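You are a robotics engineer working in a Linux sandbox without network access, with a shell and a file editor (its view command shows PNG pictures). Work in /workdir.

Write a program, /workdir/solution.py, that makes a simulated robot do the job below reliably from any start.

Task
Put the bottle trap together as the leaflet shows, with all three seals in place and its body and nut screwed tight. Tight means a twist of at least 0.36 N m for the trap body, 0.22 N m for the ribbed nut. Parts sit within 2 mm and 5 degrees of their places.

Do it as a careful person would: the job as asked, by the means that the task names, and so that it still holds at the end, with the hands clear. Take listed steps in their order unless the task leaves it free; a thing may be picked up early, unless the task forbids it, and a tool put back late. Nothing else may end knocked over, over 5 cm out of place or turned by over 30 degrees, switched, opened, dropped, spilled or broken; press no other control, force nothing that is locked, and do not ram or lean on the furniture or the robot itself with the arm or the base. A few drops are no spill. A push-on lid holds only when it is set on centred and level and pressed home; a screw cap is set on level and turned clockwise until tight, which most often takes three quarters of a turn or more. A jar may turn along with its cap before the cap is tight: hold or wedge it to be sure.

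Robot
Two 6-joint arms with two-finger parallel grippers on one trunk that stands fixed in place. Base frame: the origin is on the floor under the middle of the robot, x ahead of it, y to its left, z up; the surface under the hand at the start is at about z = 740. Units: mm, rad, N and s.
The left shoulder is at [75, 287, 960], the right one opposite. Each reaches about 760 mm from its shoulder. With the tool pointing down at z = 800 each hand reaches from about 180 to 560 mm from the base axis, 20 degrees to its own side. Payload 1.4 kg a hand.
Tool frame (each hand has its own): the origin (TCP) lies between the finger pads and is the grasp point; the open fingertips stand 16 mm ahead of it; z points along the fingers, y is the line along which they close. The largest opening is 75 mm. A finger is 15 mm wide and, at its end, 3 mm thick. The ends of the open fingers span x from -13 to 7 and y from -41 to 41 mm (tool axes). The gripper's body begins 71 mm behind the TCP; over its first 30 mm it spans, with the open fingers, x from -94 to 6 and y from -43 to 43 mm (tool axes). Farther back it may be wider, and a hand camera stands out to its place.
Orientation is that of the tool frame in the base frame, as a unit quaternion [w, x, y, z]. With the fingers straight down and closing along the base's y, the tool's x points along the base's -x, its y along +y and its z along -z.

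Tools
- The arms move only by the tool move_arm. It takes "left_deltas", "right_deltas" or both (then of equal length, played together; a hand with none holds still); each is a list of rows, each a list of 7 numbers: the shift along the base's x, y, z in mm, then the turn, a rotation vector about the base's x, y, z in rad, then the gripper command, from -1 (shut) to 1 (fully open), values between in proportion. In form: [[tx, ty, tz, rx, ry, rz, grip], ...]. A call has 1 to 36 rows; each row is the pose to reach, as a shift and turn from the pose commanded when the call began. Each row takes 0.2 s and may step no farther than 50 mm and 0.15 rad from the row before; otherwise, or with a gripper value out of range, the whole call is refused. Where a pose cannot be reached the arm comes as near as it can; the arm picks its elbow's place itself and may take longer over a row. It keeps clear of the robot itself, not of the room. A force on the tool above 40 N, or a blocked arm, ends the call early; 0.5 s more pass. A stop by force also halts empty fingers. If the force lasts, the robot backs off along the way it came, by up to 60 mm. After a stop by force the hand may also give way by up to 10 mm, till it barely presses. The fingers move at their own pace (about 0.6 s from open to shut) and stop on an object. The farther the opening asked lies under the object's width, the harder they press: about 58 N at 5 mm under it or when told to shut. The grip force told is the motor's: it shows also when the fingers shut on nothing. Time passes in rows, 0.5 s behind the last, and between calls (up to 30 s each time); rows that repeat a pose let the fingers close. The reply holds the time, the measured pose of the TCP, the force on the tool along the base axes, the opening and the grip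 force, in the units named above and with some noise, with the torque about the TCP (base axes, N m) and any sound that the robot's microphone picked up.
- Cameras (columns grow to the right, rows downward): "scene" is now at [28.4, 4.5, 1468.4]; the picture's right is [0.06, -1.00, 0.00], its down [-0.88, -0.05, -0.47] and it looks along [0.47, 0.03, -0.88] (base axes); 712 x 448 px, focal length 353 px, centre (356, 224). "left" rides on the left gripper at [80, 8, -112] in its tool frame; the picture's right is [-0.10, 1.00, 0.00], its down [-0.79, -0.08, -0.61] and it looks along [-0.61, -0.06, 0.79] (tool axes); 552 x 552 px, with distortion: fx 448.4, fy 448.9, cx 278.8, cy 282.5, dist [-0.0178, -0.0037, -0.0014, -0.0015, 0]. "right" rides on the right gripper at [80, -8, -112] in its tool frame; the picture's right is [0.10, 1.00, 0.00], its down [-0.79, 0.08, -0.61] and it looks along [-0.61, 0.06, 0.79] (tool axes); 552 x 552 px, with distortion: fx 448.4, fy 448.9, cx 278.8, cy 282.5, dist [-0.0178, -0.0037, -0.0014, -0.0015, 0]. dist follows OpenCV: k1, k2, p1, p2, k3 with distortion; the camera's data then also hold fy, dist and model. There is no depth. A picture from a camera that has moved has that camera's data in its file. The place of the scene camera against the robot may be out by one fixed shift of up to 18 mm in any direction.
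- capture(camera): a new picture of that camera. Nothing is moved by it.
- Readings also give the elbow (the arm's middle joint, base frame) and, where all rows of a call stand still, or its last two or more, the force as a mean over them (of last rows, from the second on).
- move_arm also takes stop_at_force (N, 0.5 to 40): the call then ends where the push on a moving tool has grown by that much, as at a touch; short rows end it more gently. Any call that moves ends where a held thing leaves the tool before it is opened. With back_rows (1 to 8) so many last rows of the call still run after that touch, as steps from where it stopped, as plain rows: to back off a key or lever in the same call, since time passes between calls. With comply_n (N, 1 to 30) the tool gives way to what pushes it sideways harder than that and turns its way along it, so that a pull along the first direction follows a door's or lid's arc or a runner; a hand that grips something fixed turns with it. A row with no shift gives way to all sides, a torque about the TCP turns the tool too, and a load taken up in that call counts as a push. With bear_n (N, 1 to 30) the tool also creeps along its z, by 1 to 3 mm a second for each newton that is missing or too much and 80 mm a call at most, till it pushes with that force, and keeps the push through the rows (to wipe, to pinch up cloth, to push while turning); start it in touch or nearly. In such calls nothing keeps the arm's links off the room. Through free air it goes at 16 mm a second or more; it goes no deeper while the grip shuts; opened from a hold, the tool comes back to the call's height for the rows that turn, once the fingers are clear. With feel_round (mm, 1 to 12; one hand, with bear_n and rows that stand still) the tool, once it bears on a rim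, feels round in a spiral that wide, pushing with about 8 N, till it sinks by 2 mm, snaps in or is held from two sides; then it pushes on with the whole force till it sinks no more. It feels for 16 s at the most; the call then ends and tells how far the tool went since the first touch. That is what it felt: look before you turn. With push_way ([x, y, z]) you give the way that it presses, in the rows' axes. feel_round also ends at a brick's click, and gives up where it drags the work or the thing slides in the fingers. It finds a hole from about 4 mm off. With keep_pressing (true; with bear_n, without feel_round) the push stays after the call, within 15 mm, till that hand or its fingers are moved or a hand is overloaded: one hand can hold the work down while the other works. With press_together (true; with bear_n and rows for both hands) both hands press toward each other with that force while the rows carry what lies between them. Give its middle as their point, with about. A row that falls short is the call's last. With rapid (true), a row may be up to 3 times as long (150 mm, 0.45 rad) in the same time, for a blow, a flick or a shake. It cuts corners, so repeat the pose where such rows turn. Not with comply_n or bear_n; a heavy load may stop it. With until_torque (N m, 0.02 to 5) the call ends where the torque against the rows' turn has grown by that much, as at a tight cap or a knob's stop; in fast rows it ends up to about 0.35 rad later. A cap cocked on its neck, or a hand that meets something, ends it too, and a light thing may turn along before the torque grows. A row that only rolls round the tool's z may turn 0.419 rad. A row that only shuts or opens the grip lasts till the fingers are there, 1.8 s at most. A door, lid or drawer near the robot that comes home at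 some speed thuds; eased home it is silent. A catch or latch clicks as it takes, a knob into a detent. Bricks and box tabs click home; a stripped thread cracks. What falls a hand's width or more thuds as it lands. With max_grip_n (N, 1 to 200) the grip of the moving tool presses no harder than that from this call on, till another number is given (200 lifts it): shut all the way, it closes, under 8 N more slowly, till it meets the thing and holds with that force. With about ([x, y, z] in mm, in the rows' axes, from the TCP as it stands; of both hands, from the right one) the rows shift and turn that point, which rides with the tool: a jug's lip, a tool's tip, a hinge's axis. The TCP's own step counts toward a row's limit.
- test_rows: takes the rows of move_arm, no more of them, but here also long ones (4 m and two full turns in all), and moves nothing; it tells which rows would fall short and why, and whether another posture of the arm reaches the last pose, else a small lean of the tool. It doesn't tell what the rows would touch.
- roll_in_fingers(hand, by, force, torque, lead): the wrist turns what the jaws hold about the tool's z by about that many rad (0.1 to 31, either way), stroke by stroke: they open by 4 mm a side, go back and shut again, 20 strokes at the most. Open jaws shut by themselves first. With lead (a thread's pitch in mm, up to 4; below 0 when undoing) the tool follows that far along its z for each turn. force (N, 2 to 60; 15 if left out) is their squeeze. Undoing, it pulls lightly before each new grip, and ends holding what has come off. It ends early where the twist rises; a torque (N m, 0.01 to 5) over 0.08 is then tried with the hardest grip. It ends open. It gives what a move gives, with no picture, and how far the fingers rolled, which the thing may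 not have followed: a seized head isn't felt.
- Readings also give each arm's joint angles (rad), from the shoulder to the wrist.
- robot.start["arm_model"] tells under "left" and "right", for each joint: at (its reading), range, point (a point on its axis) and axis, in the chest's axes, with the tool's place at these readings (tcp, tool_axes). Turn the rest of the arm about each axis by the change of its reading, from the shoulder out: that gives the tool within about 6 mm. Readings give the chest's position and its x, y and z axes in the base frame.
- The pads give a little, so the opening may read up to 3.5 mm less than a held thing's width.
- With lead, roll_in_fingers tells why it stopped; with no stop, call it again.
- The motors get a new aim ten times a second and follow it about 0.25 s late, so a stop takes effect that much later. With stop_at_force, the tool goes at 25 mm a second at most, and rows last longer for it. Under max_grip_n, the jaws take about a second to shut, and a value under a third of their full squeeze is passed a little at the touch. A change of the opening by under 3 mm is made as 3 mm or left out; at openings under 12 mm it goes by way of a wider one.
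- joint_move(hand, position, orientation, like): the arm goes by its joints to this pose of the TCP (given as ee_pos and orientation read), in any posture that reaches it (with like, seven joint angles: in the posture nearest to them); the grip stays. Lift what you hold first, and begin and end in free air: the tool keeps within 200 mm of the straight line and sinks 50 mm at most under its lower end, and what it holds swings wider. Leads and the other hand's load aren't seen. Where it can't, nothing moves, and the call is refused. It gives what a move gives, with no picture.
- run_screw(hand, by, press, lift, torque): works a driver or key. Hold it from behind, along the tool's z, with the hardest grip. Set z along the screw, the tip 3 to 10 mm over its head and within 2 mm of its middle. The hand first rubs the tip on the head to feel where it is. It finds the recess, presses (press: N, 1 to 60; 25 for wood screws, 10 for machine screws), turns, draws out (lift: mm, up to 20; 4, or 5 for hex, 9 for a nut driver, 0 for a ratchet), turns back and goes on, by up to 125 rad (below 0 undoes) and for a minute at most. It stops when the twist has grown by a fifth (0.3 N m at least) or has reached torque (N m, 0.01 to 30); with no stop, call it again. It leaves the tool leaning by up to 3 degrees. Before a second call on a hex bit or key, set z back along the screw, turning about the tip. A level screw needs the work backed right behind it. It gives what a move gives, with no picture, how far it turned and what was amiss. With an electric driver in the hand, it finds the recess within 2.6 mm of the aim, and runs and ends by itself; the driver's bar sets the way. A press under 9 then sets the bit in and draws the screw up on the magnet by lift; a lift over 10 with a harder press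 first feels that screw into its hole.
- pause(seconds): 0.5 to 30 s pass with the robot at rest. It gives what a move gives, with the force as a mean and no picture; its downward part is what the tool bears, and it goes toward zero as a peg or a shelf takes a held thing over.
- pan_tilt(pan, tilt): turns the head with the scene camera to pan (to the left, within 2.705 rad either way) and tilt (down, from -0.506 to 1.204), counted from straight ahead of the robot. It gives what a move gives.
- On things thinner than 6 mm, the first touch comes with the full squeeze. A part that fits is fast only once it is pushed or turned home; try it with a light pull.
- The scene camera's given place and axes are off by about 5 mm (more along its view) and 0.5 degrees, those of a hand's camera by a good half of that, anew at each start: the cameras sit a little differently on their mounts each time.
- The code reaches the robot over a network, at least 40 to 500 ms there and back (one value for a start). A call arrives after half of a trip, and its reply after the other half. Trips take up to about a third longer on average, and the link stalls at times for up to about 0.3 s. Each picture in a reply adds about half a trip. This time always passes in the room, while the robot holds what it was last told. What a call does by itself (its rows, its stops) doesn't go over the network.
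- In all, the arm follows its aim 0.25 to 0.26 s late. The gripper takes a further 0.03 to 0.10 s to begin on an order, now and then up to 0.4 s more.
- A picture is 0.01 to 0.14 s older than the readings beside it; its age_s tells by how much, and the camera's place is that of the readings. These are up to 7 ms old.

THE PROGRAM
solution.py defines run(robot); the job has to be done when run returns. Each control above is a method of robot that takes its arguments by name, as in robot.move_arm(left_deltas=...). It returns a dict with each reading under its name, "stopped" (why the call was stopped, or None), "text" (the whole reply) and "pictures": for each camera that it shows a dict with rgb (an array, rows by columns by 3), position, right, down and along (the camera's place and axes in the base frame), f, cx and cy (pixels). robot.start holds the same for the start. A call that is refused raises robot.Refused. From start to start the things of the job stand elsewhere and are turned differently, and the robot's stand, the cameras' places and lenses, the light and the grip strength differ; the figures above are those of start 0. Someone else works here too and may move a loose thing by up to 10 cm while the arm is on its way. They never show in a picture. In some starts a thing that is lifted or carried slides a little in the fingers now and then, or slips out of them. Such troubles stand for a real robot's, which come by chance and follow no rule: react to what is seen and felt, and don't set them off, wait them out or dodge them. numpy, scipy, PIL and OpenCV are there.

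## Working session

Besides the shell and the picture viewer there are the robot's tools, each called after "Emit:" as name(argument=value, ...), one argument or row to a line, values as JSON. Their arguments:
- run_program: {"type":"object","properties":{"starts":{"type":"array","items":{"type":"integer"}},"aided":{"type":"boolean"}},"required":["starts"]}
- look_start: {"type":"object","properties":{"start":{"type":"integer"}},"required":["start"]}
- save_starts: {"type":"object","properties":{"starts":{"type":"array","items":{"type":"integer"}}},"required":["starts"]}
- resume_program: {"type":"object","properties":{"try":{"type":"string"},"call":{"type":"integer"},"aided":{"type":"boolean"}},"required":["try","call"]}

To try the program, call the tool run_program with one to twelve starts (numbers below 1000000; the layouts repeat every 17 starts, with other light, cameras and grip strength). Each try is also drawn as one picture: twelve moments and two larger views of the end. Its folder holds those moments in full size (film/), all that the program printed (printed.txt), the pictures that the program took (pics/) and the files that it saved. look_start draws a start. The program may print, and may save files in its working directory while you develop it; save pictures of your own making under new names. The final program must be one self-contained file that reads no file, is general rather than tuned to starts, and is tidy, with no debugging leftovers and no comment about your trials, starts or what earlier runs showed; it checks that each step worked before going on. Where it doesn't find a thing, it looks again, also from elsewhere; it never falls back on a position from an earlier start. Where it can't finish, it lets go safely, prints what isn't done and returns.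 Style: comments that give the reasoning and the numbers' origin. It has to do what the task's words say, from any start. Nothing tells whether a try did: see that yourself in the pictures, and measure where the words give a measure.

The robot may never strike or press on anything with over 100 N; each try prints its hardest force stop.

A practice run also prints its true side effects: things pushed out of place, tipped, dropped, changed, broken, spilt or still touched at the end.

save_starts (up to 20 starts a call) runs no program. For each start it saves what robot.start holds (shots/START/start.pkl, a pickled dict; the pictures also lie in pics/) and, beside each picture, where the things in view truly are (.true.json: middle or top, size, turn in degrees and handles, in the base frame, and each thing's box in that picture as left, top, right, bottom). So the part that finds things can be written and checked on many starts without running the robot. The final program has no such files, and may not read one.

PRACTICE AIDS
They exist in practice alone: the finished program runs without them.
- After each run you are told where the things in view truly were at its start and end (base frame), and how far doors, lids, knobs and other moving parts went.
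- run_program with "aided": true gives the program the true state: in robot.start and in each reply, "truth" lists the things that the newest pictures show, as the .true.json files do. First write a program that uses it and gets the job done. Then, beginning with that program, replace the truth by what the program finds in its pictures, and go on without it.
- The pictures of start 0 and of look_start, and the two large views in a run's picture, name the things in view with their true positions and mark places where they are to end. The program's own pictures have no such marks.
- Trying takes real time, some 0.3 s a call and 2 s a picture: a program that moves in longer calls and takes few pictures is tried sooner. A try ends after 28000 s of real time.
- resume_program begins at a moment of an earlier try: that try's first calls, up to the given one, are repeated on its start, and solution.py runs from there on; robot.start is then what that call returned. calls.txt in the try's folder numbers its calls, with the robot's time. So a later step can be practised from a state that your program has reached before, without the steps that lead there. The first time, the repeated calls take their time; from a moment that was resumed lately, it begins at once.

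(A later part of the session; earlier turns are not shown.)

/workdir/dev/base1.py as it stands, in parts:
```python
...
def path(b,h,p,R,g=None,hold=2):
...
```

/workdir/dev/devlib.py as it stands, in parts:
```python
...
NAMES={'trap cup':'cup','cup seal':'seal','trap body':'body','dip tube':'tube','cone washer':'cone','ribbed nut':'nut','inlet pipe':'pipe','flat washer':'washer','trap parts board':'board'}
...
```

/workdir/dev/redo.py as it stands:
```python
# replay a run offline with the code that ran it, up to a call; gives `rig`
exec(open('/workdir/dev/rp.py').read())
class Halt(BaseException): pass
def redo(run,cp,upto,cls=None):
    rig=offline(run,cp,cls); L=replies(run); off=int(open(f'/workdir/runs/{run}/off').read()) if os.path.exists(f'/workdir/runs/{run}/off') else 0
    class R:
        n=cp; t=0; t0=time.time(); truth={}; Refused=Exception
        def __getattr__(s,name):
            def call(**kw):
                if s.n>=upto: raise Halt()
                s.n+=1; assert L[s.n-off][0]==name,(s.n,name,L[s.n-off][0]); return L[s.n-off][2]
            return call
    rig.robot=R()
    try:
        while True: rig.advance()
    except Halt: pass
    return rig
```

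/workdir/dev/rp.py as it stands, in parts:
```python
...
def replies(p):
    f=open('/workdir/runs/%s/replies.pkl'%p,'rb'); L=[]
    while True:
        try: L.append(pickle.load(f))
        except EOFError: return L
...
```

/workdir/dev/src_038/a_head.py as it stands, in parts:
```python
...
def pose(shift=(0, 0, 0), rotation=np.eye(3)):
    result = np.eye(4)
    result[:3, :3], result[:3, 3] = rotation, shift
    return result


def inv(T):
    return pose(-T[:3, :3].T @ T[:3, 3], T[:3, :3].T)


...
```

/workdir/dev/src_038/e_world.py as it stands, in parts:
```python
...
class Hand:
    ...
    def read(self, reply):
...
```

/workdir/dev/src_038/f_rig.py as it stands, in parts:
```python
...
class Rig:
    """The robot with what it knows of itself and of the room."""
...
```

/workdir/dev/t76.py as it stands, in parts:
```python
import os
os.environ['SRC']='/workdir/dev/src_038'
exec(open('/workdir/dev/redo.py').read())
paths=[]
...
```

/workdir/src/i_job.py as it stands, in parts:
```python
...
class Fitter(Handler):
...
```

```bash
cd /workdir; cat src/g_find.py
```

```text
# ---------------------------------------------------------------------------------------------------------------
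# Finding things whose places are not known.

def yaws(count):
    return [turn(Z * 2 * np.pi * k / count) for k in range(count)]


def level_spread(T, across, height, tilt, yaw):
    """A spread given in level axes at T's origin, as one in T's own axes."""
    R = np.kron(np.eye(2), T[:3, :3].T)
    return R @ spread_of((across, across, height), (tilt, tilt, yaw)) @ R.T


def sweep(picture, view, shape, start, offsets):
    """Slide a shape's edges from pose start over these level offsets. Returns the best score and its pose."""
    outline = Outline(picture, shape, view @ start, rough=True)
    few = slice(None, None, len(outline.pixels) // 70 + 1)
    if len(outline.pixels) < 12:
        return 0.0, start
    pixels = outline.pixels[few] + np.moveaxis(outline.flow[few, :, :3] @ (offsets @ start[:3, :3]).T, 2, 0)
    scores = balanced(picture.support(pixels, outline.inward[few], outline.paints[few]), outline.lengthwise[few])
    return float(scores.max()), pose(offsets[scores.argmax()]) @ start


def alike(A, B):
    return np.linalg.norm((A - B)[:3, 3]) < 15 and A[:3, 2] @ B[:3, 2] > 0.9


def grid(half_x, half_y, step):
    xs, ys = (np.arange(-(half // step), half // step + 1) * step for half in (half_x, half_y))
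    return np.array([(x, y, 0.0) for x in xs for y in ys])


TILE = grid(45, 45, 5)


def attitudes(part, fallen):
    """The ways in which a part may be laid out, and with fallen also those in which a fall may leave it."""
    quarter, half = turn(X * np.pi / 2), turn(X * np.pi)
    standing = [np.eye(3)] + [R @ turn(X * 18 * DEG) for R in yaws(6)]  # also with one side on the board's edge
    lying = [R @ quarter for R in yaws(24)]
    propped = [R @ turn(Z * roll * DEG) for R in lying for roll in (-10, 190)]  # on the outlet, to either side
    usual, rare = {"body": (propped, yaws(18)),
                   "tube": (standing[:1] + lying, []), "pipe": (standing[:1] + lying, [half]),
                   "cup": (standing, lying + [half]), "nut": (standing, [half])}.get(part.name, (standing, []))
    return usual + rare * fallen


class Guess:
    """A pose at which a part may be, with how well and how much of it fitted in each picture; near ones count more."""

    def __init__(self, part, T):
        self.part, self.pose, self.spread, self.fits = part, T, level_spread(T, 4, 6, 5, 5), [(0.0, 0.0, 0.01)]

    def score(self):
        likeness, share, weight = np.array(self.fits).T
        return float(np.average(likeness, weights=weight) * min(1, share.max() / 0.75))

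    def sure(self):
        """Beyond what the leaflet's drawings and edges can feign, which takes more for a single picture."""
        return self.score() > (0.7 if len(self.fits) > 2 else 0.8)


class Finder(Rig):
    RAY = unit(np.array([0, -0.27, 1]))  # in a hand's picture, the direction that its fingers leave freest
    SIGHTS = np.array([pose(rotation=around @ turn(Y * (180 - slant) * DEG) @ roll)
                       for around in yaws(18) for slant in (12, 25, 38, 50, 62, 74) for roll in yaws(12)])

    def viewpoints(self, hand, target, distances, wish, stances=()):
        """A few sets of joint angles from which the hand's camera sees the target, from near and from about one of
        the directions wished. They keep clear of the other arm in these stances."""
        found, missing = [], [part for part in self.parts.values() if not part.known]
        for distance in distances:
            cameras = pose(target) @ self.SIGHTS @ pose(-distance * Z, swing(self.RAY, Z))
            q = hand.solve(cameras @ inv(hand.eye.local))
            leeway = hand.kin.leeway(q)
            q, eyes, leeway = q[leeway > 0.03], cameras[leeway > 0.03, :3, 3], leeway[leeway > 0.03]
            room = self.clearance(hand, q, cargo=self.cargo(hand))
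            sight = target + np.linspace(55 / distance, 0.6, 8)[:, None, None] * (eyes - target)
            clear = self.distance(sight, missing)
            for stance in stances:
                room = np.minimum(room, self.apart(hand, q, stance) - 10)
                clear = np.minimum(clear, self.gaps_to_other(hand, sight, 0, stance))
            score = ((unit(eyes - target) @ unit(np.atleast_2d(wish)).T).max(axis=1) - distance / 300
                     + np.minimum(leeway, 0.2) + np.minimum(room, 40) / 200 + np.minimum(clear.min(axis=0), 25) / 50
                     - 0.04 * np.linalg.norm(q - hand.q, axis=1))
            found += zip(score[room > 20], q[room > 20])
        return [q for _, q in sorted(found, key=lambda option: -option[0])[:20:5]]

    def overview(self, pan=0.0):
        """A picture from the head, with the arms out of the way."""
        self.park(*self.hands)
        self.take_reply(self.robot.pan_tilt(pan=pan, tilt=1.1))
        return self.picture("scene")

    def adopt(self, picture, thing, starts, spread):
        """Take the best fit from these poses, with a loose prior, as the thing's place."""
        fits = []
        for T in starts:
            thing.reset(GROUND, T, spread)
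            fits.append((self.fit(picture, thing)[0], T))
        fit, T = max(fits, key=lambda found: found[0].quality)
        self.log("adopt", thing.name, [round(f.quality, 2) for f, _ in fits])
        if fit.quality > 0.4:
            thing.reset(GROUND, T, spread)
            self.world.observe(thing, picture.eye, fit.pose, fit.info, fit.pull, spread_of(1, 0.3))
            thing.found = True

    def find_board(self, picture):
        """The board is the large brown patch. The rails tell which way round it lies."""
        camera = picture.eye.pose()
        tint = np.log((picture.rgb[..., 0] + 8) / (picture.rgb[..., 2] + 8))
        brown = cv2.morphologyEx(np.uint8(tint - np.median(tint) > 0.3), cv2.MORPH_OPEN, np.ones((3, 3)))
        v, u = np.nonzero(brown)
        rays = np.c_[(np.c_[u, v] - picture.centre) / picture.f, np.ones(len(u))] @ camera[:3, :3].T
        points = camera[:3, 3] + rays * (BOARD_TOP - camera[2, 3]) / rays[:, 2:]
        labels = cv2.connectedComponents(brown)[1][v, u]
        near = np.hypot(points[:, 0] - 400, points[:, 1]) < 350  # where both arms can work
        if near.sum() > 1000:
            patch = np.float32(points[labels == np.bincount(labels[near]).argmax(), :2])
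            middle, (width, height), degrees = cv2.minAreaRect(patch)
            starts = [pose((*middle, BOARD_TOP), turn(Z * (degrees + 90 * (width < height) + flip) * DEG))
                      for flip in (0, 180)]
            self.adopt(picture, self.board, starts, spread_of((14, 14, 0.1), (0.03, 0.03, 1.5)))

    def find_leaflet(self, picture):
        """It stands behind the board, about facing it."""
        view = inv(picture.eye.pose())
        tries = [sweep(picture, view, LEAFLET, self.board.pose() @ pose((x, y, TABLE - BOARD_TOP), turn(Z * yaw * DEG)),
                       grid(30, 30, 5)) for x in range(-120, 121, 60) for y in (190, 250, 310) for yaw in range(-18, 19, 2)]
        best = max(tries, key=lambda found: found[0])[1]
        self.adopt(picture, self.leaflet, [best], spread_of((8, 8, 0.5), (0.5, 0.1, 1.5)))

    def begin(self):
        """Find the board and the leaflet from the head."""
        self.calibrate_mounts()
        for pan in (0.0, 0.3, -0.3):
            picture = self.overview(pan)
            if not self.board.known:
                self.find_board(picture)
            if self.board.known and not self.leaflet.known:
                self.find_leaflet(picture)
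            if self.leaflet.known:
                return
        raise Stuck("the board and its leaflet were not found")

    def snapshot(self, target, distance, wish):
        """A picture of a place from an empty hand, with its view in the board's axes; None if none can get there."""
        for hand in sorted(self.hands, key=lambda hand: -hand.side * target[1]):
            if not hand.load and self.travel(hand, self.viewpoints(hand, target, (distance, distance + 50), wish)):
                picture = self.picture(hand.name)
                self.measure(picture, self.board, 0.3)
                picture.view = inv(picture.eye.pose()) @ self.board.pose()
                return picture

    def sightings(self, picture, part, turns, tiles):
        """The few poses at which the part's edges best fit a picture, sought tile by tile."""
        view, skin = picture.view @ inv(self.board.pose()), self.skin(self.family(part), part)
        corners = picture.project(moved(view, tiles[:, None] + grid(30, 30, 30) + 15 * Z))
        found = [sweep(picture.coarse(), view, part.shape, pose(tile - (skin @ R[2]).min() * Z, R), TILE)
                 for tile in tiles[picture.shows(corners).any(axis=1)] for R in turns]
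        chosen, most = [], 3 + len(turns) // 20  # the more ways it can lie, the more chance fits there are
        for score, T in sorted(found, key=lambda hit: -hit[0]):
            if len(chosen) < most and score > 0.12 and not any(alike(T, other) for other in chosen) and self.vacant(part, T):
                chosen.append(T)
        # The two ends of a lying part look much the same from afar.
        return chosen + [T @ pose(rotation=turn(X * np.pi)) for T in chosen[:1] if abs(T[2, 2]) < 0.5]

    def vacant(self, part, T):
        """Whether the part could be at this pose, for all that is known to be there; depth is good to some 10 mm."""
        skin = moved(T, part.shape.skin)
        return (min(skin[:, 2].min() - TABLE, LEAFLET.distance(moved(inv(self.leaflet.pose()), skin)).min()) > -12
                and self.distance(T[None, :3, 3], self.parts.values())[0] > -3
                and not any(other.known and np.linalg.norm((other.pose() - T)[:3, 3]) < 30
                            for other in self.parts.values()))

    def test(self, guess, picture, fresh):
        """Fit a guess to one more picture."""
        view = picture.view @ inv(self.board.pose())
        shape, T, blockers = guess.part.shape, view @ guess.pose, self.blockers(view, guess.part)
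        spread = guess.spread + spread_of(1.0, 1.0)
        fit = match(picture, shape, T, spread, blockers) if fresh else Fit(picture, shape, T, T, spread, blockers, (8, 4))
        if fit.share > 0.3:
            guess.fits.append((fit.likeness, fit.share, fit.share * (300 / np.linalg.norm(T[:3, 3])) ** 2))
            if fit.quality > 0.35:
                guess.pose, guess.spread = inv(view) @ fit.pose, np.linalg.inv(np.linalg.inv(guess.spread) + fit.info)

    def put_on_map(self, part, T):
        """The part was seen at pose T. One that stands level does so on the table or the board, a seal also on rails."""
        root, spread = part.root(), level_spread(T, 3, 4, 4, 4)
        foot = T[2, 3] + (self.skin(self.family(part), part) @ T[2, :3]).min()
        floors = [TABLE, BOARD_TOP] + [BOARD_TOP + 9] * (part.shape.paint != "plain")
        floor = min(floors, key=lambda height: abs(height - foot))
        if T[2, 2] > np.cos(6 * DEG) and abs(floor - foot) < 4:
            T = pose(T[:3, 3] + (floor - foot) * Z, swing(T[:3, 2], Z) @ T[:3, :3])
            spread = level_spread(T, 3, 2, 1.5, 3)
        offset = inv(root.pose()) @ part.pose()
        root.reset(self.board, inv(self.board.pose()) @ T @ inv(offset), adjoint(offset) @ spread @ adjoint(offset).T)
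        root.hang(GROUND, 0)
        root.found = True
        for member in self.family(part):
            member.misses = 0

    def survey(self, parts, cells, wish, fallen):
        """Look at these places until the parts are found. A true fit scores 0.45 to 0.9 and a chance one mostly under
        0.4, so the best fit of all is inspected from near by and then taken, which rules out its rivals there."""
        pictures, guesses, inspected = [], [], []
        tiles = grid(540, 360, 90)
        tiles[box_distance(tiles[:, :2], -BOARD.HALF, BOARD.HALF) > 0, 2] = TABLE - BOARD_TOP
        tiles, cells = moved(self.board.pose(), tiles), cells[self.distance(cells, self.parts.values()) > 5]
        tiles = tiles[np.abs(tiles[:, None] - cells)[..., :2].max(axis=2).min(axis=1) < 45]
        while not all(part.known for part in parts):
            guesses = [guess for guess in guesses if not guess.part.known and self.vacant(guess.part, guess.pose)]
            best = max(guesses, key=Guess.score, default=None)
            if best and best.score() > (0.47 if len(cells) else 0.35):
                target, distance = best.pose[:3, 3], 260
                if best.sure() or any(np.linalg.norm(target - place) < 30 for place in inspected):
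                    self.log("found", best.part.name, best.score(), (inv(self.board.pose()) @ best.pose)[:3, 3], best.pose[:3, 2] * 10, [(round(g.score(), 2), g.part.name) for g in guesses[:4] if g is not best])
                    self.put_on_map(best.part, best.pose)
                    continue
                # From the side, where its length shows, and from another way than before.
                side = unit(np.cross(Z, best.pose[:3, 2] + 0.2 * Y))
                way = Z + 0.7 * side * np.sign(side @ ([370, 0, 0] - target))
                inspected.append(target)
            elif len(cells):
                crowd = np.sum(np.linalg.norm(cells[:, None] - cells, axis=2) < 110, axis=1)
                target, distance, way = cells[crowd.argmax()], 370, wish
            else:
                return
            cells = cells[np.linalg.norm(cells - target, axis=1) > 45]
            picture = self.snapshot(target, distance, way)
            self.log("snapshot", moved(inv(self.board.pose()), target), distance, len(cells), picture and picture.camera)
            if picture:
                around = moved(picture.view @ inv(self.board.pose()), cells[:, None] + grid(25, 25, 25))
                cells = cells[picture.shows(picture.project(around)).mean(axis=1) < 0.85]
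                guesses = self.revise(guesses, [picture] + pictures, parts, fallen, tiles)
                pictures = [picture] + pictures[:5]

    def revise(self, guesses, pictures, parts, fallen, tiles):
        """The best guesses, once the first of these pictures has been taken into account."""
        new = [Guess(part, T) for part in parts if not part.known
               for T in self.sightings(pictures[0], part, attitudes(part, fallen), tiles)]
        for guess in guesses + new:
            self.test(guess, pictures[0], True)
        for guess in new:
            for picture in pictures[1:]:
                if guess.score() > 0.3:
                    self.test(guess, picture, False)
        pictures[0].maps, pictures[0].small = {}, None
        kept = []
        for guess in sorted(guesses + new, key=Guess.score, reverse=True):
            if guess.score() > 0.3 and self.vacant(guess.part, guess.pose) and not any(
                    guess.part is old.part and alike(guess.pose, old.pose) for old in kept):
                kept.append(guess)
        return kept[:12]

    def find(self, parts, near=None):
        """Find parts round the place where they were lost, else on all the board and beside it, from two sides."""
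        whole = moved(self.board.pose(), grid(360, 200, 40) + 15 * Z)
        if near is not None:
            self.survey(parts, np.r_[near[:2], BOARD_TOP + 15] + grid(120, 120, 40), Z - 0.3 * X, True)
        self.survey(parts, whole, Z - 0.3 * X, near is not None)
        self.survey(parts, whole, Z + 0.3 * X, True)
        if not all(part.known for part in parts):
            raise Stuck("not found: " + ", ".join(part.name for part in parts if not part.known))
```

```bash
cd /workdir; cat src/h_hands.py; cat dev/devlib.py dev/x21.py dev/x22.py dev/x30.py dev/rp.py
```

```text
# ---------------------------------------------------------------------------------------------------------------
# Picking up and setting down.

ROLLS = np.array([pose(rotation=R) for R in yaws(24)])
STANDOFF = pose(-50 * Z)  # from here the tool comes in along its fingers


class Grasp:
    """How the fingers take a part: they close across its axis, or on a ring's wall at that radius, with their
    lowest corner at height tip. It lists the tool's poses in the part's axes, by tilt and by roll."""

    def __init__(self, tip, width, force, wall=0.0, play=14.0):
        self.tip, self.width, self.force, self.opening = tip, width, force, min(75.0, width + play)
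        self.wall, self.span = wall, (self.width, self.opening)
        kinds = [(side, k * 15 * DEG) for side in sorted({wall, -wall}) for k in range(-11, 13)]
        self.tilts = np.array(kinds)[:, 1:]
        # The pads' ends are 14 mm squares, 9 mm ahead of the TCP.
        self.poses = np.array([ROLLS @ pose((0, side, tip + 7 * (abs(np.sin(tilt)) + abs(np.cos(tilt)))),
                                            turn(Y * tilt) @ DOWN) @ pose(-9 * Z) for side, tilt in kinds])
        self.plumb, self.level = self.poses[11, 0], self.poses[17]  # tilted by 0 and by 90 degrees


# The first grasp is the one to fit the part with; the long parts have others for laying them elsewhere.
GRASPS = {
    "cup": [Grasp(5.0, 60.0, 20)],
    "seal": [Grasp(-3.0, 3.4, 20, wall=28.35)],
    "body": [Grasp(28.0, 44.4, 50, play=20)],
    "tube": [Grasp(41.0, 37.4, 30, play=20), Grasp(-15.0, 31.7, 30, play=20), Grasp(-38.0, 31.7, 30, play=20)],
    "cone": [Grasp(0.0, 5.5, 20, wall=19.25)],
    "nut": [Grasp(-4.0, 52.6, 30)],
    "pipe": [Grasp(28.0, 48.0, 30, play=18), Grasp(-10.0, 31.8, 30, play=20), Grasp(-32.0, 31.8, 30, play=20)],
    "washer": [Grasp(-2.5, 6.6, 20, wall=17.1, play=12)],
}
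Plan = collections.namedtuple("Plan", "worth ease hand grasp tool")


def coaxial(T, target):
    """Pose T brought to the target's place and axis, with the least turn."""
    return pose(target[:3, 3], swing(T[:3, 2], target[:3, 2]) @ T[:3, :3])


class Handler(Finder):
    def ease(self, hand, poses, opening, but=()):
        """How well the arm can stand at these poses: 1 with all the room and leeway wished, under 0 not at all.
        The farther a spot of the arm is from the fingertips, the less surely its place is known."""
        q = hand.solve(poses)
        ease = np.minimum(hand.kin.leeway(q) / 0.25, 1)
        able = ease > 0
        if able.any():
            centres, radii = hand.balls(q[able], opening)
            far = np.linalg.norm(centres - (poses[able] @ [0, 0, 14, 1])[:, None, :3], axis=-1) - opening / 2
            wished = 3 + 0.15 * np.clip(far, 0, 200)
            ease[able] = np.minimum(ease[able], ((self.distance(centres, but) - radii) / wished).min(axis=-1) - 0.25)
        return ease

    def access(self, hand, poses, span, rise, but, wanted=True):
        """The ease of the wanted poses with the fingers at either end of their span, of coming to them along the
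        fingers and of rising straight up from them."""
        ease, (shut, wide) = np.where(wanted, np.ones(poses.shape[:-2]), -1.0), span
        for stage, opening in ((raised(poses, 3), wide), (poses @ STANDOFF, wide), (raised(poses, rise), wide),
                               (raised(poses, 3), shut)):
            able = ease > 0
            if able.any():
                ease[able] = np.minimum(ease[able], self.ease(hand, stage[able], opening, but))
        return ease

    def unhindered(self, part, grasp):
        """Which of a grasp's poses touch the part, and what is built on it, with nothing but the pads."""
        free = np.ones(grasp.poses.shape[:2], bool)
        for opening in grasp.span:
            balls = gripper_balls(opening)
            balls = balls[balls[:, 2] < 0]
            for member in self.family(part):
                poses = inv(member.pose()) @ part.pose() @ grasp.poses[free]
                centres = balls[:, :3] @ poses[:, :3, :3].swapaxes(1, 2) + poses[:, None, :3, 3]
                free[free] = (member.shape.distance(centres) - balls[:, 3]).min(axis=1) > -0.6
        return free

    def any_roll(self, part, T):
        """Whether the part's turn about its axis does not matter at pose T: a lying body needs its outlet sideways."""
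        return T[2, 2] > 0.5 or self.parts["body"] not in self.family(part)

    def plans(self, part, sources, targets, rise=25, grasps=1):
        """The best Plan to take the part from each source pose to each target, with so many of its grasps."""
        family, found = self.family(part), []
        for hand, grasp in itertools.product(self.hands, GRASPS[part.name][:grasps]):
            free = self.unhindered(part, grasp)
            takes = [self.access(hand, T @ grasp.poses, grasp.span, 25, family, free) for T in sources]
            useful = np.max(takes, axis=(0, 2))[:, None] > 0
            leaves = [self.access(hand, T @ grasp.poses, grasp.span, rise, family, useful) for T in targets]
            leaves = [leave.max(axis=1, keepdims=True) if self.any_roll(part, T) else leave
                      for leave, T in zip(leaves, targets)]
            found.append([])
            for source, take in zip(sources, takes):
                # Between equals: straight on the part's axis, which holds it best, and far from the joints' ends.
                liking = 0.1 * np.clip(hand.kin.leeway(hand.solve(source @ grasp.poses)), 0, 1) - 0.25 * np.abs(grasp.tilts)
                for leave in leaves:
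                    ease = np.minimum(take, leave)
                    worth = np.where(ease > 0, ease + 0.05 * (take + leave) + liking * np.minimum(2 * ease, 1), -1)
                    k = np.unravel_index(worth.argmax(), worth.shape)
                    found[-1].append(Plan(worth[k], ease[k], hand, grasp, grasp.poses[k]))
        return [max(rivals, key=lambda plan: plan.worth) for rivals in zip(*found)]

    def room(self, part, points):
        """From points to the other parts that lie about, seen from above."""
        others = [other for other in self.parts.values()
                  if other.root() is not part.root() and other.root().parent is GROUND]
        return np.linalg.norm(points[:, None, :2] - self.skin(others, GROUND)[:, :2], axis=2).min(axis=1, initial=200)

    def spots(self, part, radius, count):
        """Some places on the bare board for a thing of this radius, the roomiest first."""
        local = grid(*(BOARD.HALF - radius - 15), 10)
        points = moved(self.board.pose(), local[BOARD.fittings_distance(local) > radius + 12])
        room = self.room(part, points) - radius
        # Both arms work best about 300 mm ahead of their shoulders.
        liking = np.minimum(room, 70) - 0.1 * np.hypot(points[:, 0] - 370, np.abs(points[:, 1]) - 200)
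        chosen = []
        for k in np.argsort(-liking):
            if room[k] > 12 and len(chosen) < count and all(np.linalg.norm(points[k] - points[j]) > 45 for j in chosen):
                chosen.append(k)
        return points[chosen]

    def resting(self, part, spot, attitude=np.eye(3)):
        return pose(spot - (self.skin(self.family(part), part) @ attitude[2]).min() * Z, attitude)

    def stops(self, part, standing, lying=0):
        """Poses in which the part could be left on the board, at so many places standing and so many lying."""
        stops = [self.resting(part, spot) for spot in self.spots(part, 32, standing)]
        if part.shape.half > 20:  # long enough to lie still on its side
            now = part.pose()[:3, :3]
            flat = swing(now[:, 2], now[:, 2] * [1, 1, 0] + 0.01 * X) @ now
            radius = np.linalg.norm(self.skin(self.family(part), part), axis=1).max()
            stops += [self.resting(part, spot, R @ flat) for spot in self.spots(part, radius, lying) for R in yaws(8)]
        if not stops:
            raise Stuck("no room on the board for the " + part.name)
        return np.array(stops)

    def settle(self, hand, T, tolerance, back=Z):
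        """Go to pose T. Every move ends about 0.5 mm off by chance, so hop back and in till one ends near enough."""
        self.glide(hand, T)
        for _ in range(4):
            miss = ((hand.pose() - T) @ [0, 0, 10, 1])[:3]
            if np.linalg.norm(miss - 0.5 * (miss @ back) * back) < tolerance:
                return
            self.glide(hand, pose(6 * back) @ T, T, speed=40)

    def holder(self, part):
        return next((hand for hand in self.hands if hand.load and hand.load.root() is part.root()), None)

    def lose(self, part):
        """The part is not where it should be; unless a hand has it, it will have to be found."""
        if not self.holder(part):
            root = part.root()
            root.hang(GROUND, 0)
            root.found, root.standing, root.lost_at = False, False, part.pose()[:3, 3]
        return Stuck("the %s is not where it was" % part.name)

    def close_in(self, hand, part, grasp, tool, then=()):
        """Bring the open fingers round the part, to this pose of the tool in its axes."""
        hand.grip = grasp.opening / 37.5 - 1
        planned, T = part.pose(), part.pose() @ tool
        if not self.travel(hand, [hand.solve(T @ STANDOFF)], [T, *then], first=not self.holder(part)):
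            raise Stuck("no way to the " + part.name)
        for standoff, tolerance in ((22, 2.5), (0, 0.8 if grasp.width < 10 else 1.5)):
            self.jolt(part, 1.5, 2)
            seen = self.look(hand.name, part)
            self.log("close in", part.name, seen[part])
            if not any(seen[member] for member in self.family(part)):
                raise self.lose(part)
            # Pictures hardly tell a part's turn about its own axis, so the tool does not follow that.
            self.settle(hand, coaxial(planned, part.pose()) @ tool @ pose(-standoff * Z), tolerance, -T[:3, 2])

    def clasp(self, hand, part, grasp, force):
        """Shut the fingers and check by their opening that they have the part; the pads give by up to 3.5 mm."""
        self.fingers(hand, 0, max_grip_n=force)
        self.log("clasp", part.name, hand.opening, self.reply[hand.name + "_finger_force"])
        width = hand.opening
        if not max(grasp.width - 3.5, 0.6) < width < grasp.width + 3.5:
            self.fingers(hand, grasp.opening)
            self.glide(hand, hand.pose() @ STANDOFF)
            self.jolt(part, 4, 5)
            raise Stuck("the fingers missed the " + part.name) if width > 0.6 else self.lose(part)
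        hand.load, hand.width = part, width

    def unclasp(self, hand, opening):
        self.relax(hand)
        hand.load = None
        self.fingers(hand, opening)

    def pass_to(self, part, parent):
        """From now on the part moves with this hand or stays on the ground; the change shifts it a little."""
        part.root().hang(parent, 0)
        part.root().standing = False
        self.jolt(part, 1.5, 2.5)

    def pick(self, part, plan):
        hand = plan.hand
        self.close_in(hand, part, plan.grasp, plan.tool)
        self.clasp(hand, part, plan.grasp, plan.grasp.force)
        self.pass_to(part, hand)
        out = max(self.STAND[0][1][0] + 15 - self.skin(self.family(part), GROUND)[:, 0].min(), 0)  # from under the plate
        self.glide(hand, raised(hand.pose(), 10), pose((out, 0, 25)) @ hand.pose())
        seen = self.look(hand.name, part)
        self.log("held", part.name, seen[part], gap(inv(plan.tool), inv(hand.pose()) @ part.pose()) / SS)
        return hand

    def aimed(self, hand, target):
        """The tool's pose that puts what it holds on the target's place and axis."""
        return coaxial(hand.load.pose(), target) @ inv(hand.load.pose()) @ hand.pose()

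    def roll_ease(self, hand, target, rise):
        """The tool's poses that put what it holds at the target, all round its axis, and their ease."""
        poses = target @ ROLLS[:None if self.any_roll(hand.load, target) else 1] @ inv(hand.load.pose()) @ hand.pose()
        return poses, self.access(hand, poses, (hand.width, hand.width + 18), rise, self.family(hand.load))

    def carry(self, hand, target, rise):
        """Bring what the hand holds to this height over the target pose. Returns the tool's pose at the target."""
        poses, ease = self.roll_ease(hand, target, rise)
        order = np.argsort(-ease - 0.1 * hand.kin.leeway(hand.solve(poses)))[:np.minimum(np.sum(ease > 0), 3)]
        self.log("carry", hand.load.name, ease.max())
        for T in poses[order]:
            if self.travel(hand, [hand.solve(raised(T, rise))], [T, T @ STANDOFF]):
                return T
        raise Stuck("no way to take the %s to its place" % hand.load.name)

    def release(self, hand):
        part = hand.load
        self.unclasp(hand, hand.width + 16)
        self.pass_to(part, GROUND)
        self.glide(hand, hand.pose() @ STANDOFF)

    def set_down(self, hand, target):
        """Put what the hand holds on the board. Aimed 1.5 mm too low, the soft arm leans on it with about 1 N."""
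        part = hand.load
        self.carry(hand, target, 25)
        self.jolt(part, 1.5, 2.5)
        self.look(hand.name, part)
        self.glide(hand, raised(self.aimed(hand, target), 4))
        self.glide(hand, raised(self.aimed(hand, target), -1.5), speed=30, free=False)
        self.release(hand)
        seen = self.look(hand.name, part)
        self.log("set down", part.name, seen[part], gap(target, part.pose()) / SS)
        if not any(seen[member] for member in self.family(part)):
            raise self.lose(part)

    def relay(self, part, target, rise):
        """The best place to put the part on its way: the Plan to get it there, the pose, and the ease of both legs."""
        stops = self.stops(part, 6, 4)
        legs = zip(self.plans(part, [part.pose()], stops, grasps=None), self.plans(part, stops, [target], rise), stops)
        first, second, stop = max(legs, key=lambda leg: min(leg[0].worth, leg[1].worth) + 0.2 * leg[1].worth)
        return first, stop, min(first.ease, second.ease)

    def fetch(self, part, target, rise):
        """Pick the part up so that it can be put at the target; if no hand can do that, by way of another place."""
        plan, = self.plans(part, [part.pose()], [target], rise)
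        if plan.ease < 0.3:
            first, stop, ease = self.relay(part, target, rise)
            self.log("relay", part.name, plan.ease, ease, first.hand.name, stop[:3, 3], stop[:3, 2])
            if ease > (plan.ease + 0.1 if plan.ease > 0 else 0):
                self.set_down(self.pick(part, first), stop)
                plan, = self.plans(part, [part.pose()], [target], rise)
        self.log("plan", part.name, plan.ease, plan.hand.name, "tilt", angle_between(plan.tool[:3, 2], -Z) / DEG)
        if plan.ease <= 0:
            raise Stuck("no hand can take the %s to its place" % part.name)
        return self.pick(part, plan)

# ---- development only
import pickle,time,os,traceback
np.set_printoptions(precision=1,suppress=True,linewidth=200)
NAMES={'trap cup':'cup','cup seal':'seal','trap body':'body','dip tube':'tube','cone washer':'cone','ribbed nut':'nut','inlet pipe':'pipe','flat washer':'washer','trap parts board':'board'}
SS=np.array([1,1,1,DEG,DEG,DEG])
def LOG(*a):
    with open('log.txt','a') as f: print(*[round(float(x),2) if isinstance(x,(float,np.floating)) else x for x in a],file=f)
class Recorder:
    def __init__(s,robot,limit=900,keep=True):
        s.r=robot; s.start=robot.start; s.n=0; s.limit=limit; s.truth={}; s.t=0; s.t0=time.time(); s.keep=keep; s.Refused=robot.Refused
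        s.note('start',{},robot.start)
    def note(s,name,kw,r):
        s.t=r.get('time_s',s.t)
        for t in r.get('truth',[]):
            if t['name'] in NAMES: s.truth[NAMES[t['name']]]=dict(t,n=s.n)
        if s.keep:
            with open('replies.pkl','ab') as f: pickle.dump((name,kw,dict(r)),f)
        ex=[l for l in r.get('text','').split('\n') if l and not l.startswith(('left_','right_','chest','head','time_s','left joints','right joints'))]
        if ex and name not in('capture','start'): LOG('   TEXT',s.n,ex)
    def __getattr__(s,name):
        if name.startswith('__') or name=='r': raise AttributeError(name)
        def call(**kw):
            s.n+=1
            if s.n>s.limit: raise SystemExit('too many calls')
            r=getattr(s.r,name)(**kw); s.note(name,kw,r); return r
        return call
def say(rig,*a): LOG('[%d %.0f/%.0f]'%(rig.robot.n,rig.robot.t,time.time()-rig.robot.t0),*a)
Rig.log=say
def truepose(n,t):
    if n=='board': return pose(t['centre'][:2]+[750],turn(Z*t['yaw']*DEG))
    R=turn(Z*t['yaw']*DEG)@turn(X*t['tilt']*DEG)
    return pose(t['centre']-13.5*R[:,0]*(n=='body'),R)
def priors(rig):
    tr=rig.robot.truth
    D=rig.board.pose()@inv(truepose('board',tr['board']))
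    for n,p in rig.parts.items():
        if n in tr:
            T=D@truepose(n,tr[n]); p.reset(GROUND,T,level_spread(T,4,1 if n=='body' else .5,3 if n=='body' else .3,3)); p.found=True
def tru(rig,*names):
    say(rig,'TRUTH',*['%s %s tilt %s yaw %s @%d;'%(n,t['centre'],t['tilt'],t['yaw'],t['n']) for n in names for t in [rig.robot.truth[n]]])
_mask=Rig.mask
def _keep(self,picture):
    _mask(self,picture); self.last_picture=picture
Rig.mask=_keep
_look=Rig.look
def _looked(self,camera,*things,**kw):
    r=_look(self,camera,*things,**kw); P=self.last_picture
    im=np.clip(P.rgb*(150/max(np.percentile(P.rgb,90),1)),0,255).astype(np.uint8); im=cv2.resize(im,None,fx=2,fy=2)
    view=inv(P.eye.pose())
    for t in [self.board,*self.parts.values()]:
        if t.known:
            for u,v in Outline(P,t.shape,view@t.pose(),self.blockers(view,t)).pixels:
                cv2.circle(im,(int(round(2*u+.5)),int(round(2*v+.5))),1,(0,255,0) if r.get(t) else (255,0,255),-1)
    cv2.imwrite('o%03d.jpg'%self.robot.n,im[:,:,::-1],[1,85])
    with open('looks.pkl','ab') as f: pickle.dump(dict(n=self.robot.n,camera=camera,f=P.f,centre=P.centre,rgb=P.rgb.astype(np.float16),free=np.packbits(P.free),poses={k:view@t.pose() for k,t in self.parts.items() if t.known},quality={t.name:q for t,q in r.items()}),f)
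    return r
Rig.look=_looked
def frames(rig):
    d={'ground':GROUND,'board':rig.board,'leaflet':rig.leaflet,**rig.parts}
    for h in rig.hands: d.update({h.name:h,h.name+'_base':h.base})
    d.update({k+'_eye':e for k,e in rig.eyes.items()})
    return d
def checkpoint(rig):
    F=frames(rig); name={id(v):k for k,v in F.items()}
    def pack(o): return {k:('@',name[id(v)]) if id(v) in name else v for k,v in vars(o).items() if id(v) in name or v is None or isinstance(v,(set,np.ndarray,float,int,bool,np.floating,np.bool_))}
    st={k:pack(o) for k,o in F.items()}; st['rig']=pack(rig)
    pickle.dump((st,rig.world.cov,rig.robot.n,rig.robot.truth),open('cp%03d.pkl'%rig.robot.n,'wb')); say(rig,'CHECKPOINT')
def restore(cls,robot,folder,call,limit=900):
    st,cov,n,truth=pickle.load(open('/workdir/runs/%s/cp%03d.pkl'%(folder,call),'rb'))
    k=folder.split('start')[1]; first=pickle.load(open('/workdir/runs/%s/start.pkl'%folder,'rb'))
    rec=Recorder(robot,limit); rec.start=first; rec.n=n; rec.truth=truth
    pickle.dump(first,open('start.pkl','wb'))
    rig=cls(rec); F=frames(rig); F['rig']=rig
    for k,d in st.items():
        for a,v in d.items(): setattr(F[k],a,F[v[1]] if isinstance(v,tuple) else v)
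    rig.world.cov=cov
    for h in rig.hands: h.tool=None
    return rig
def fresh(cls,robot,limit=900):
    pickle.dump(dict(robot.start),open('start.pkl','wb'))
    return cls(Recorder(robot,limit))
def report(rig):
    tr=rig.robot.truth
    if 'cup' not in tr: return
    say(rig,'TRUTH',*['%s %s t%s @%d;'%(n,[int(v) for v in t['centre']],t['tilt'],t['n']) for n,t in tr.items() if n!='board' and t['n']>=rig.robot.n-4])
class Dev(Fitter):
    most=6
    def attempt(self,action):
        ok=super().attempt(action); report(self); checkpoint(self)
        self.troubles=getattr(self,'troubles',0)+(not ok)
        if self.troubles>self.most: raise SystemExit('too many troubles')
        return ok
def job(rig):
    rig.work(); print('undone',rig.undone())
    import resource; say(rig,'END',rig.undone(),'MEM',resource.getrusage(0).ru_maxrss/1e3,'CPU',time.process_time())
def guarded(f,*a,**k):
    try: f(*a,**k)
    except BaseException:
        LOG(traceback.format_exc()); print(traceback.format_exc()[-500:])
def run(robot):
    guarded(job,fresh(Dev,robot,900))
def part(rig):
    h=rig.hands[0]; p=h.load; rig.leave(h); report(rig); rig.check_seat(h,p); report(rig); print(rig.undone())
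def run(robot):
    guarded(part,restore(Dev,robot,'033_start54',255))
# offline: replay the replies of a run
import glob,pickle,sys,time
for _f in sorted(glob.glob(__import__('os').environ.get('SRC','/workdir/src')+'/*.py'))+['/workdir/dev/devlib.py']: exec(compile(open(_f).read(),_f,'exec'))
def LOG(*a): print(*[round(float(x),2) if isinstance(x,(float,np.floating)) else x for x in a])
def replies(p):
    f=open('/workdir/runs/%s/replies.pkl'%p,'rb'); L=[]
    while True:
        try: L.append(pickle.load(f))
        except EOFError: return L
class Replay:
    class Refused(Exception): pass
    def __init__(s,run): s.L=replies(run); s.start=s.L[0][2]; s.k=0
    def __getattr__(s,name):
        def call(**kw):
            s.k+=1
            assert s.L[s.k][0]==name,(s.k,name,s.L[s.k][0])
            return s.L[s.k][2]
        return call
def sheet(ims,n,name):
    ims=list(ims)
    while len(ims)%n: ims.append(ims[0]*0)
    cv2.imwrite('/workdir/pics/'+name,np.vstack([np.hstack(ims[i:i+n]) for i in range(0,len(ims),n)])[:,:,::-1].astype(np.uint8))
Rig.look=_look
def offline(folder,call,cls=None):
    class R: start={}; Refused=Exception
    cwd=os.getcwd(); os.chdir('/tmp')
    rig=restore(cls or Fitter,R,folder,call); os.chdir(cwd); return rig
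```

```bash
cd /workdir; ls dev | tr '\n' ' '; ls runs | tr '\n' ' '; df -h . | tail -1; grep -B6 -A1 "outlet" runs/038_start73/log.txt | cut -c1-260
```

```text
base0.py base1.py batch.pkl batch.py batch2.pkl caminit.pkl devlib.py dry.py fake.py kd.pkl kin.py kitfits.pkl lg.sh mk.sh off.py ov.py pics.py plot.py rd.py redo.py rp.py shape.py src_027 src_028 src_032 src_033 src_038 surveys.pkl sv.py t1.py t10.py t11.py t12.py t13.py t14.py t15.py t16.py t2.py t20.py t21.py t22.py t23.py t24.py t3.py t30.py t31.py t32.py t33.py t34.py t4.py t40.py t41.py t42.py t5.py t50.py t51.py t52.py t53.py t54.py t55.py t56.py t57.py t58.py t59.py t6.py t60.py t61.py t62.py t63.py t64.py t65.py t66.py t7.py t70.py t71.py t72.py t73.py t74.py t75.py t76.py t8.py t9.py tr.py track.pkl vis0.py x1.py x10.py x11.py x12.py x13.py x2.py x20.py x21.py x22.py x23.py x3.py x30.py x4.py x5.py x6.py x7.py x8.py x9.py xlib.py 020_start13 021_start13 022_start13 023_start13 024_start13 025_start13 026_start17 026_start18 026_start19 026_start20 026_start22 026_start23 026_start24 026_start25 026_start28 026_start31 026_start32 026_start33 027_start17 027_start19 027_start20 027_start23 027_start24 027_start25 027_start31 027_start32 027_start33 028_start1 028_start12 028_start13 028_start2 028_start4 028_start5 028_start7 028_start9 029_start1 030_start5 031_start13 032_start34 032_start37 032_start40 032_start42 032_start44 032_start45 032_start48 032_start49 033_start50 033_start51 033_start52 033_start54 033_start56 033_start57 033_start58 033_start61 034_start54 035_start54 036_start54 037_start54 038_start53 038_start55 038_start60 038_start63 038_start64 038_start67 038_start71 038_start73 /dev/vda        252G   15G   67G  18% /
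[250 455/652] TRUTH cup [398, -13, 777] t0 @250; seal [399, -13, 794] t0 @250; tube [398, -13, 825] t0 @250; cone [399, -13, 877] t0 @250; pipe [320, -51, 791] t0 @250; washer [370, -236, 761] t0 @250; body [387, -7, 836] t0 @250; nut [398, -13, 882] t0 @250;
[250 455/652] CHECKPOINT
[253 465/658] close in nut 0.53
[255 467/661] close in nut 0.57
[257 471/664] clasp nut 52.4 58.0
[263 488/699] lifted nut 42 0.89 1.38 20.71
[264 488/702] outlet [10.   9.8  9.3  8.6  7.7  7.2  6.6  6.   6.2  6.2  6.6  6.7  6.7  7.5 11.1  7.6  7.5  7.1  7.6  8.3  9.8 10.1 10.5 11.3]
[264 488/702] TRUTH cup [388, -15, 795] t2 @264; seal [389, -15, 812] t2 @264; tube [389, -14, 843] t2 @264; cone [391, -13, 896] t2 @264; pipe [320, -51, 791] t0 @264; washer [370, -236, 761] t0 @264; body [381, -4, 855] t2 @264; nut [390, -13, 899] t2 @264;
```

```bash
cd /workdir; cat > dev/t77.py <<'E'
import os,sys,re
tag=sys.argv[1]
os.environ['SRC']='/workdir/dev/src_'+tag
exec(open('/workdir/dev/redo.py').read())
def LOG(*a): pass
Rig.log=lambda *a: None
cases=[]
for run in sorted(glob.glob('/workdir/runs/%s_*'%tag)):
    run=os.path.basename(run); txt=open(f'/workdir/runs/{run}/log.txt').read().split('\n')
    cp=None
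    for l in txt:
        if 'CHECKPOINT' in l: cp=int(l[1:].split()[0])
        if '] outlet' in l:
            n=int(l[1:].split()[0]); L=replies(run)
            def grab(s,pictures):
                body=s.parts['body']
                tr={}
                for k in range(n+1):
                    for t in L[k][2].get('truth',[]):
                        if t['name'] in NAMES: tr[NAMES[t['name']]]=t
                cases.append(dict(run=run,n=n,pics=[(L[k][2]['pictures'][p.camera],p.free,inv(p.eye.pose())) for p,k in zip(pictures,(n-1,n))],parts={k:p.pose() for k,p in s.parts.items() if p.known},truth=tr,board=s.board.pose(),line=l))
                raise Halt()
            Fitter.find_outlet=grab
            try: redo(run,cp,n+1)
            except Exception as e: print(run,'fail',repr(e))
            print(run,n,len(cases),flush=True)
pickle.dump(cases,open('/workdir/dev/outlet_%s.pkl'%tag,'wb'))
E
(python dev/t77.py 038; python dev/t77.py 028) > /tmp/a.txt 2>&1 & (python dev/t77.py 033; python dev/t77.py 032) > /tmp/b.txt 2>&1; wait; cat /tmp/a.txt /tmp/b.txt
```

```text
038_start53 262 1
038_start55 281 2
038_start60 294 3
038_start63 300 4
038_start64 247 5
038_start67 287 6
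038_start71 329 7
038_start73 264 8
028_start12 304 1
028_start13 264 2
028_start4 279 3
033_start51 263 1
033_start52 246 2
033_start54 356 3
033_start57 313 4
033_start58 344 5
033_start61 261 6
032_start34 fail AssertionError((243, 'move_arm', 'pause'))
032_start34 256 0
032_start40 365 1
032_start42 258 2
032_start44 272 3
032_start45 277 4
032_start48 293 5
032_start49 280 6
```

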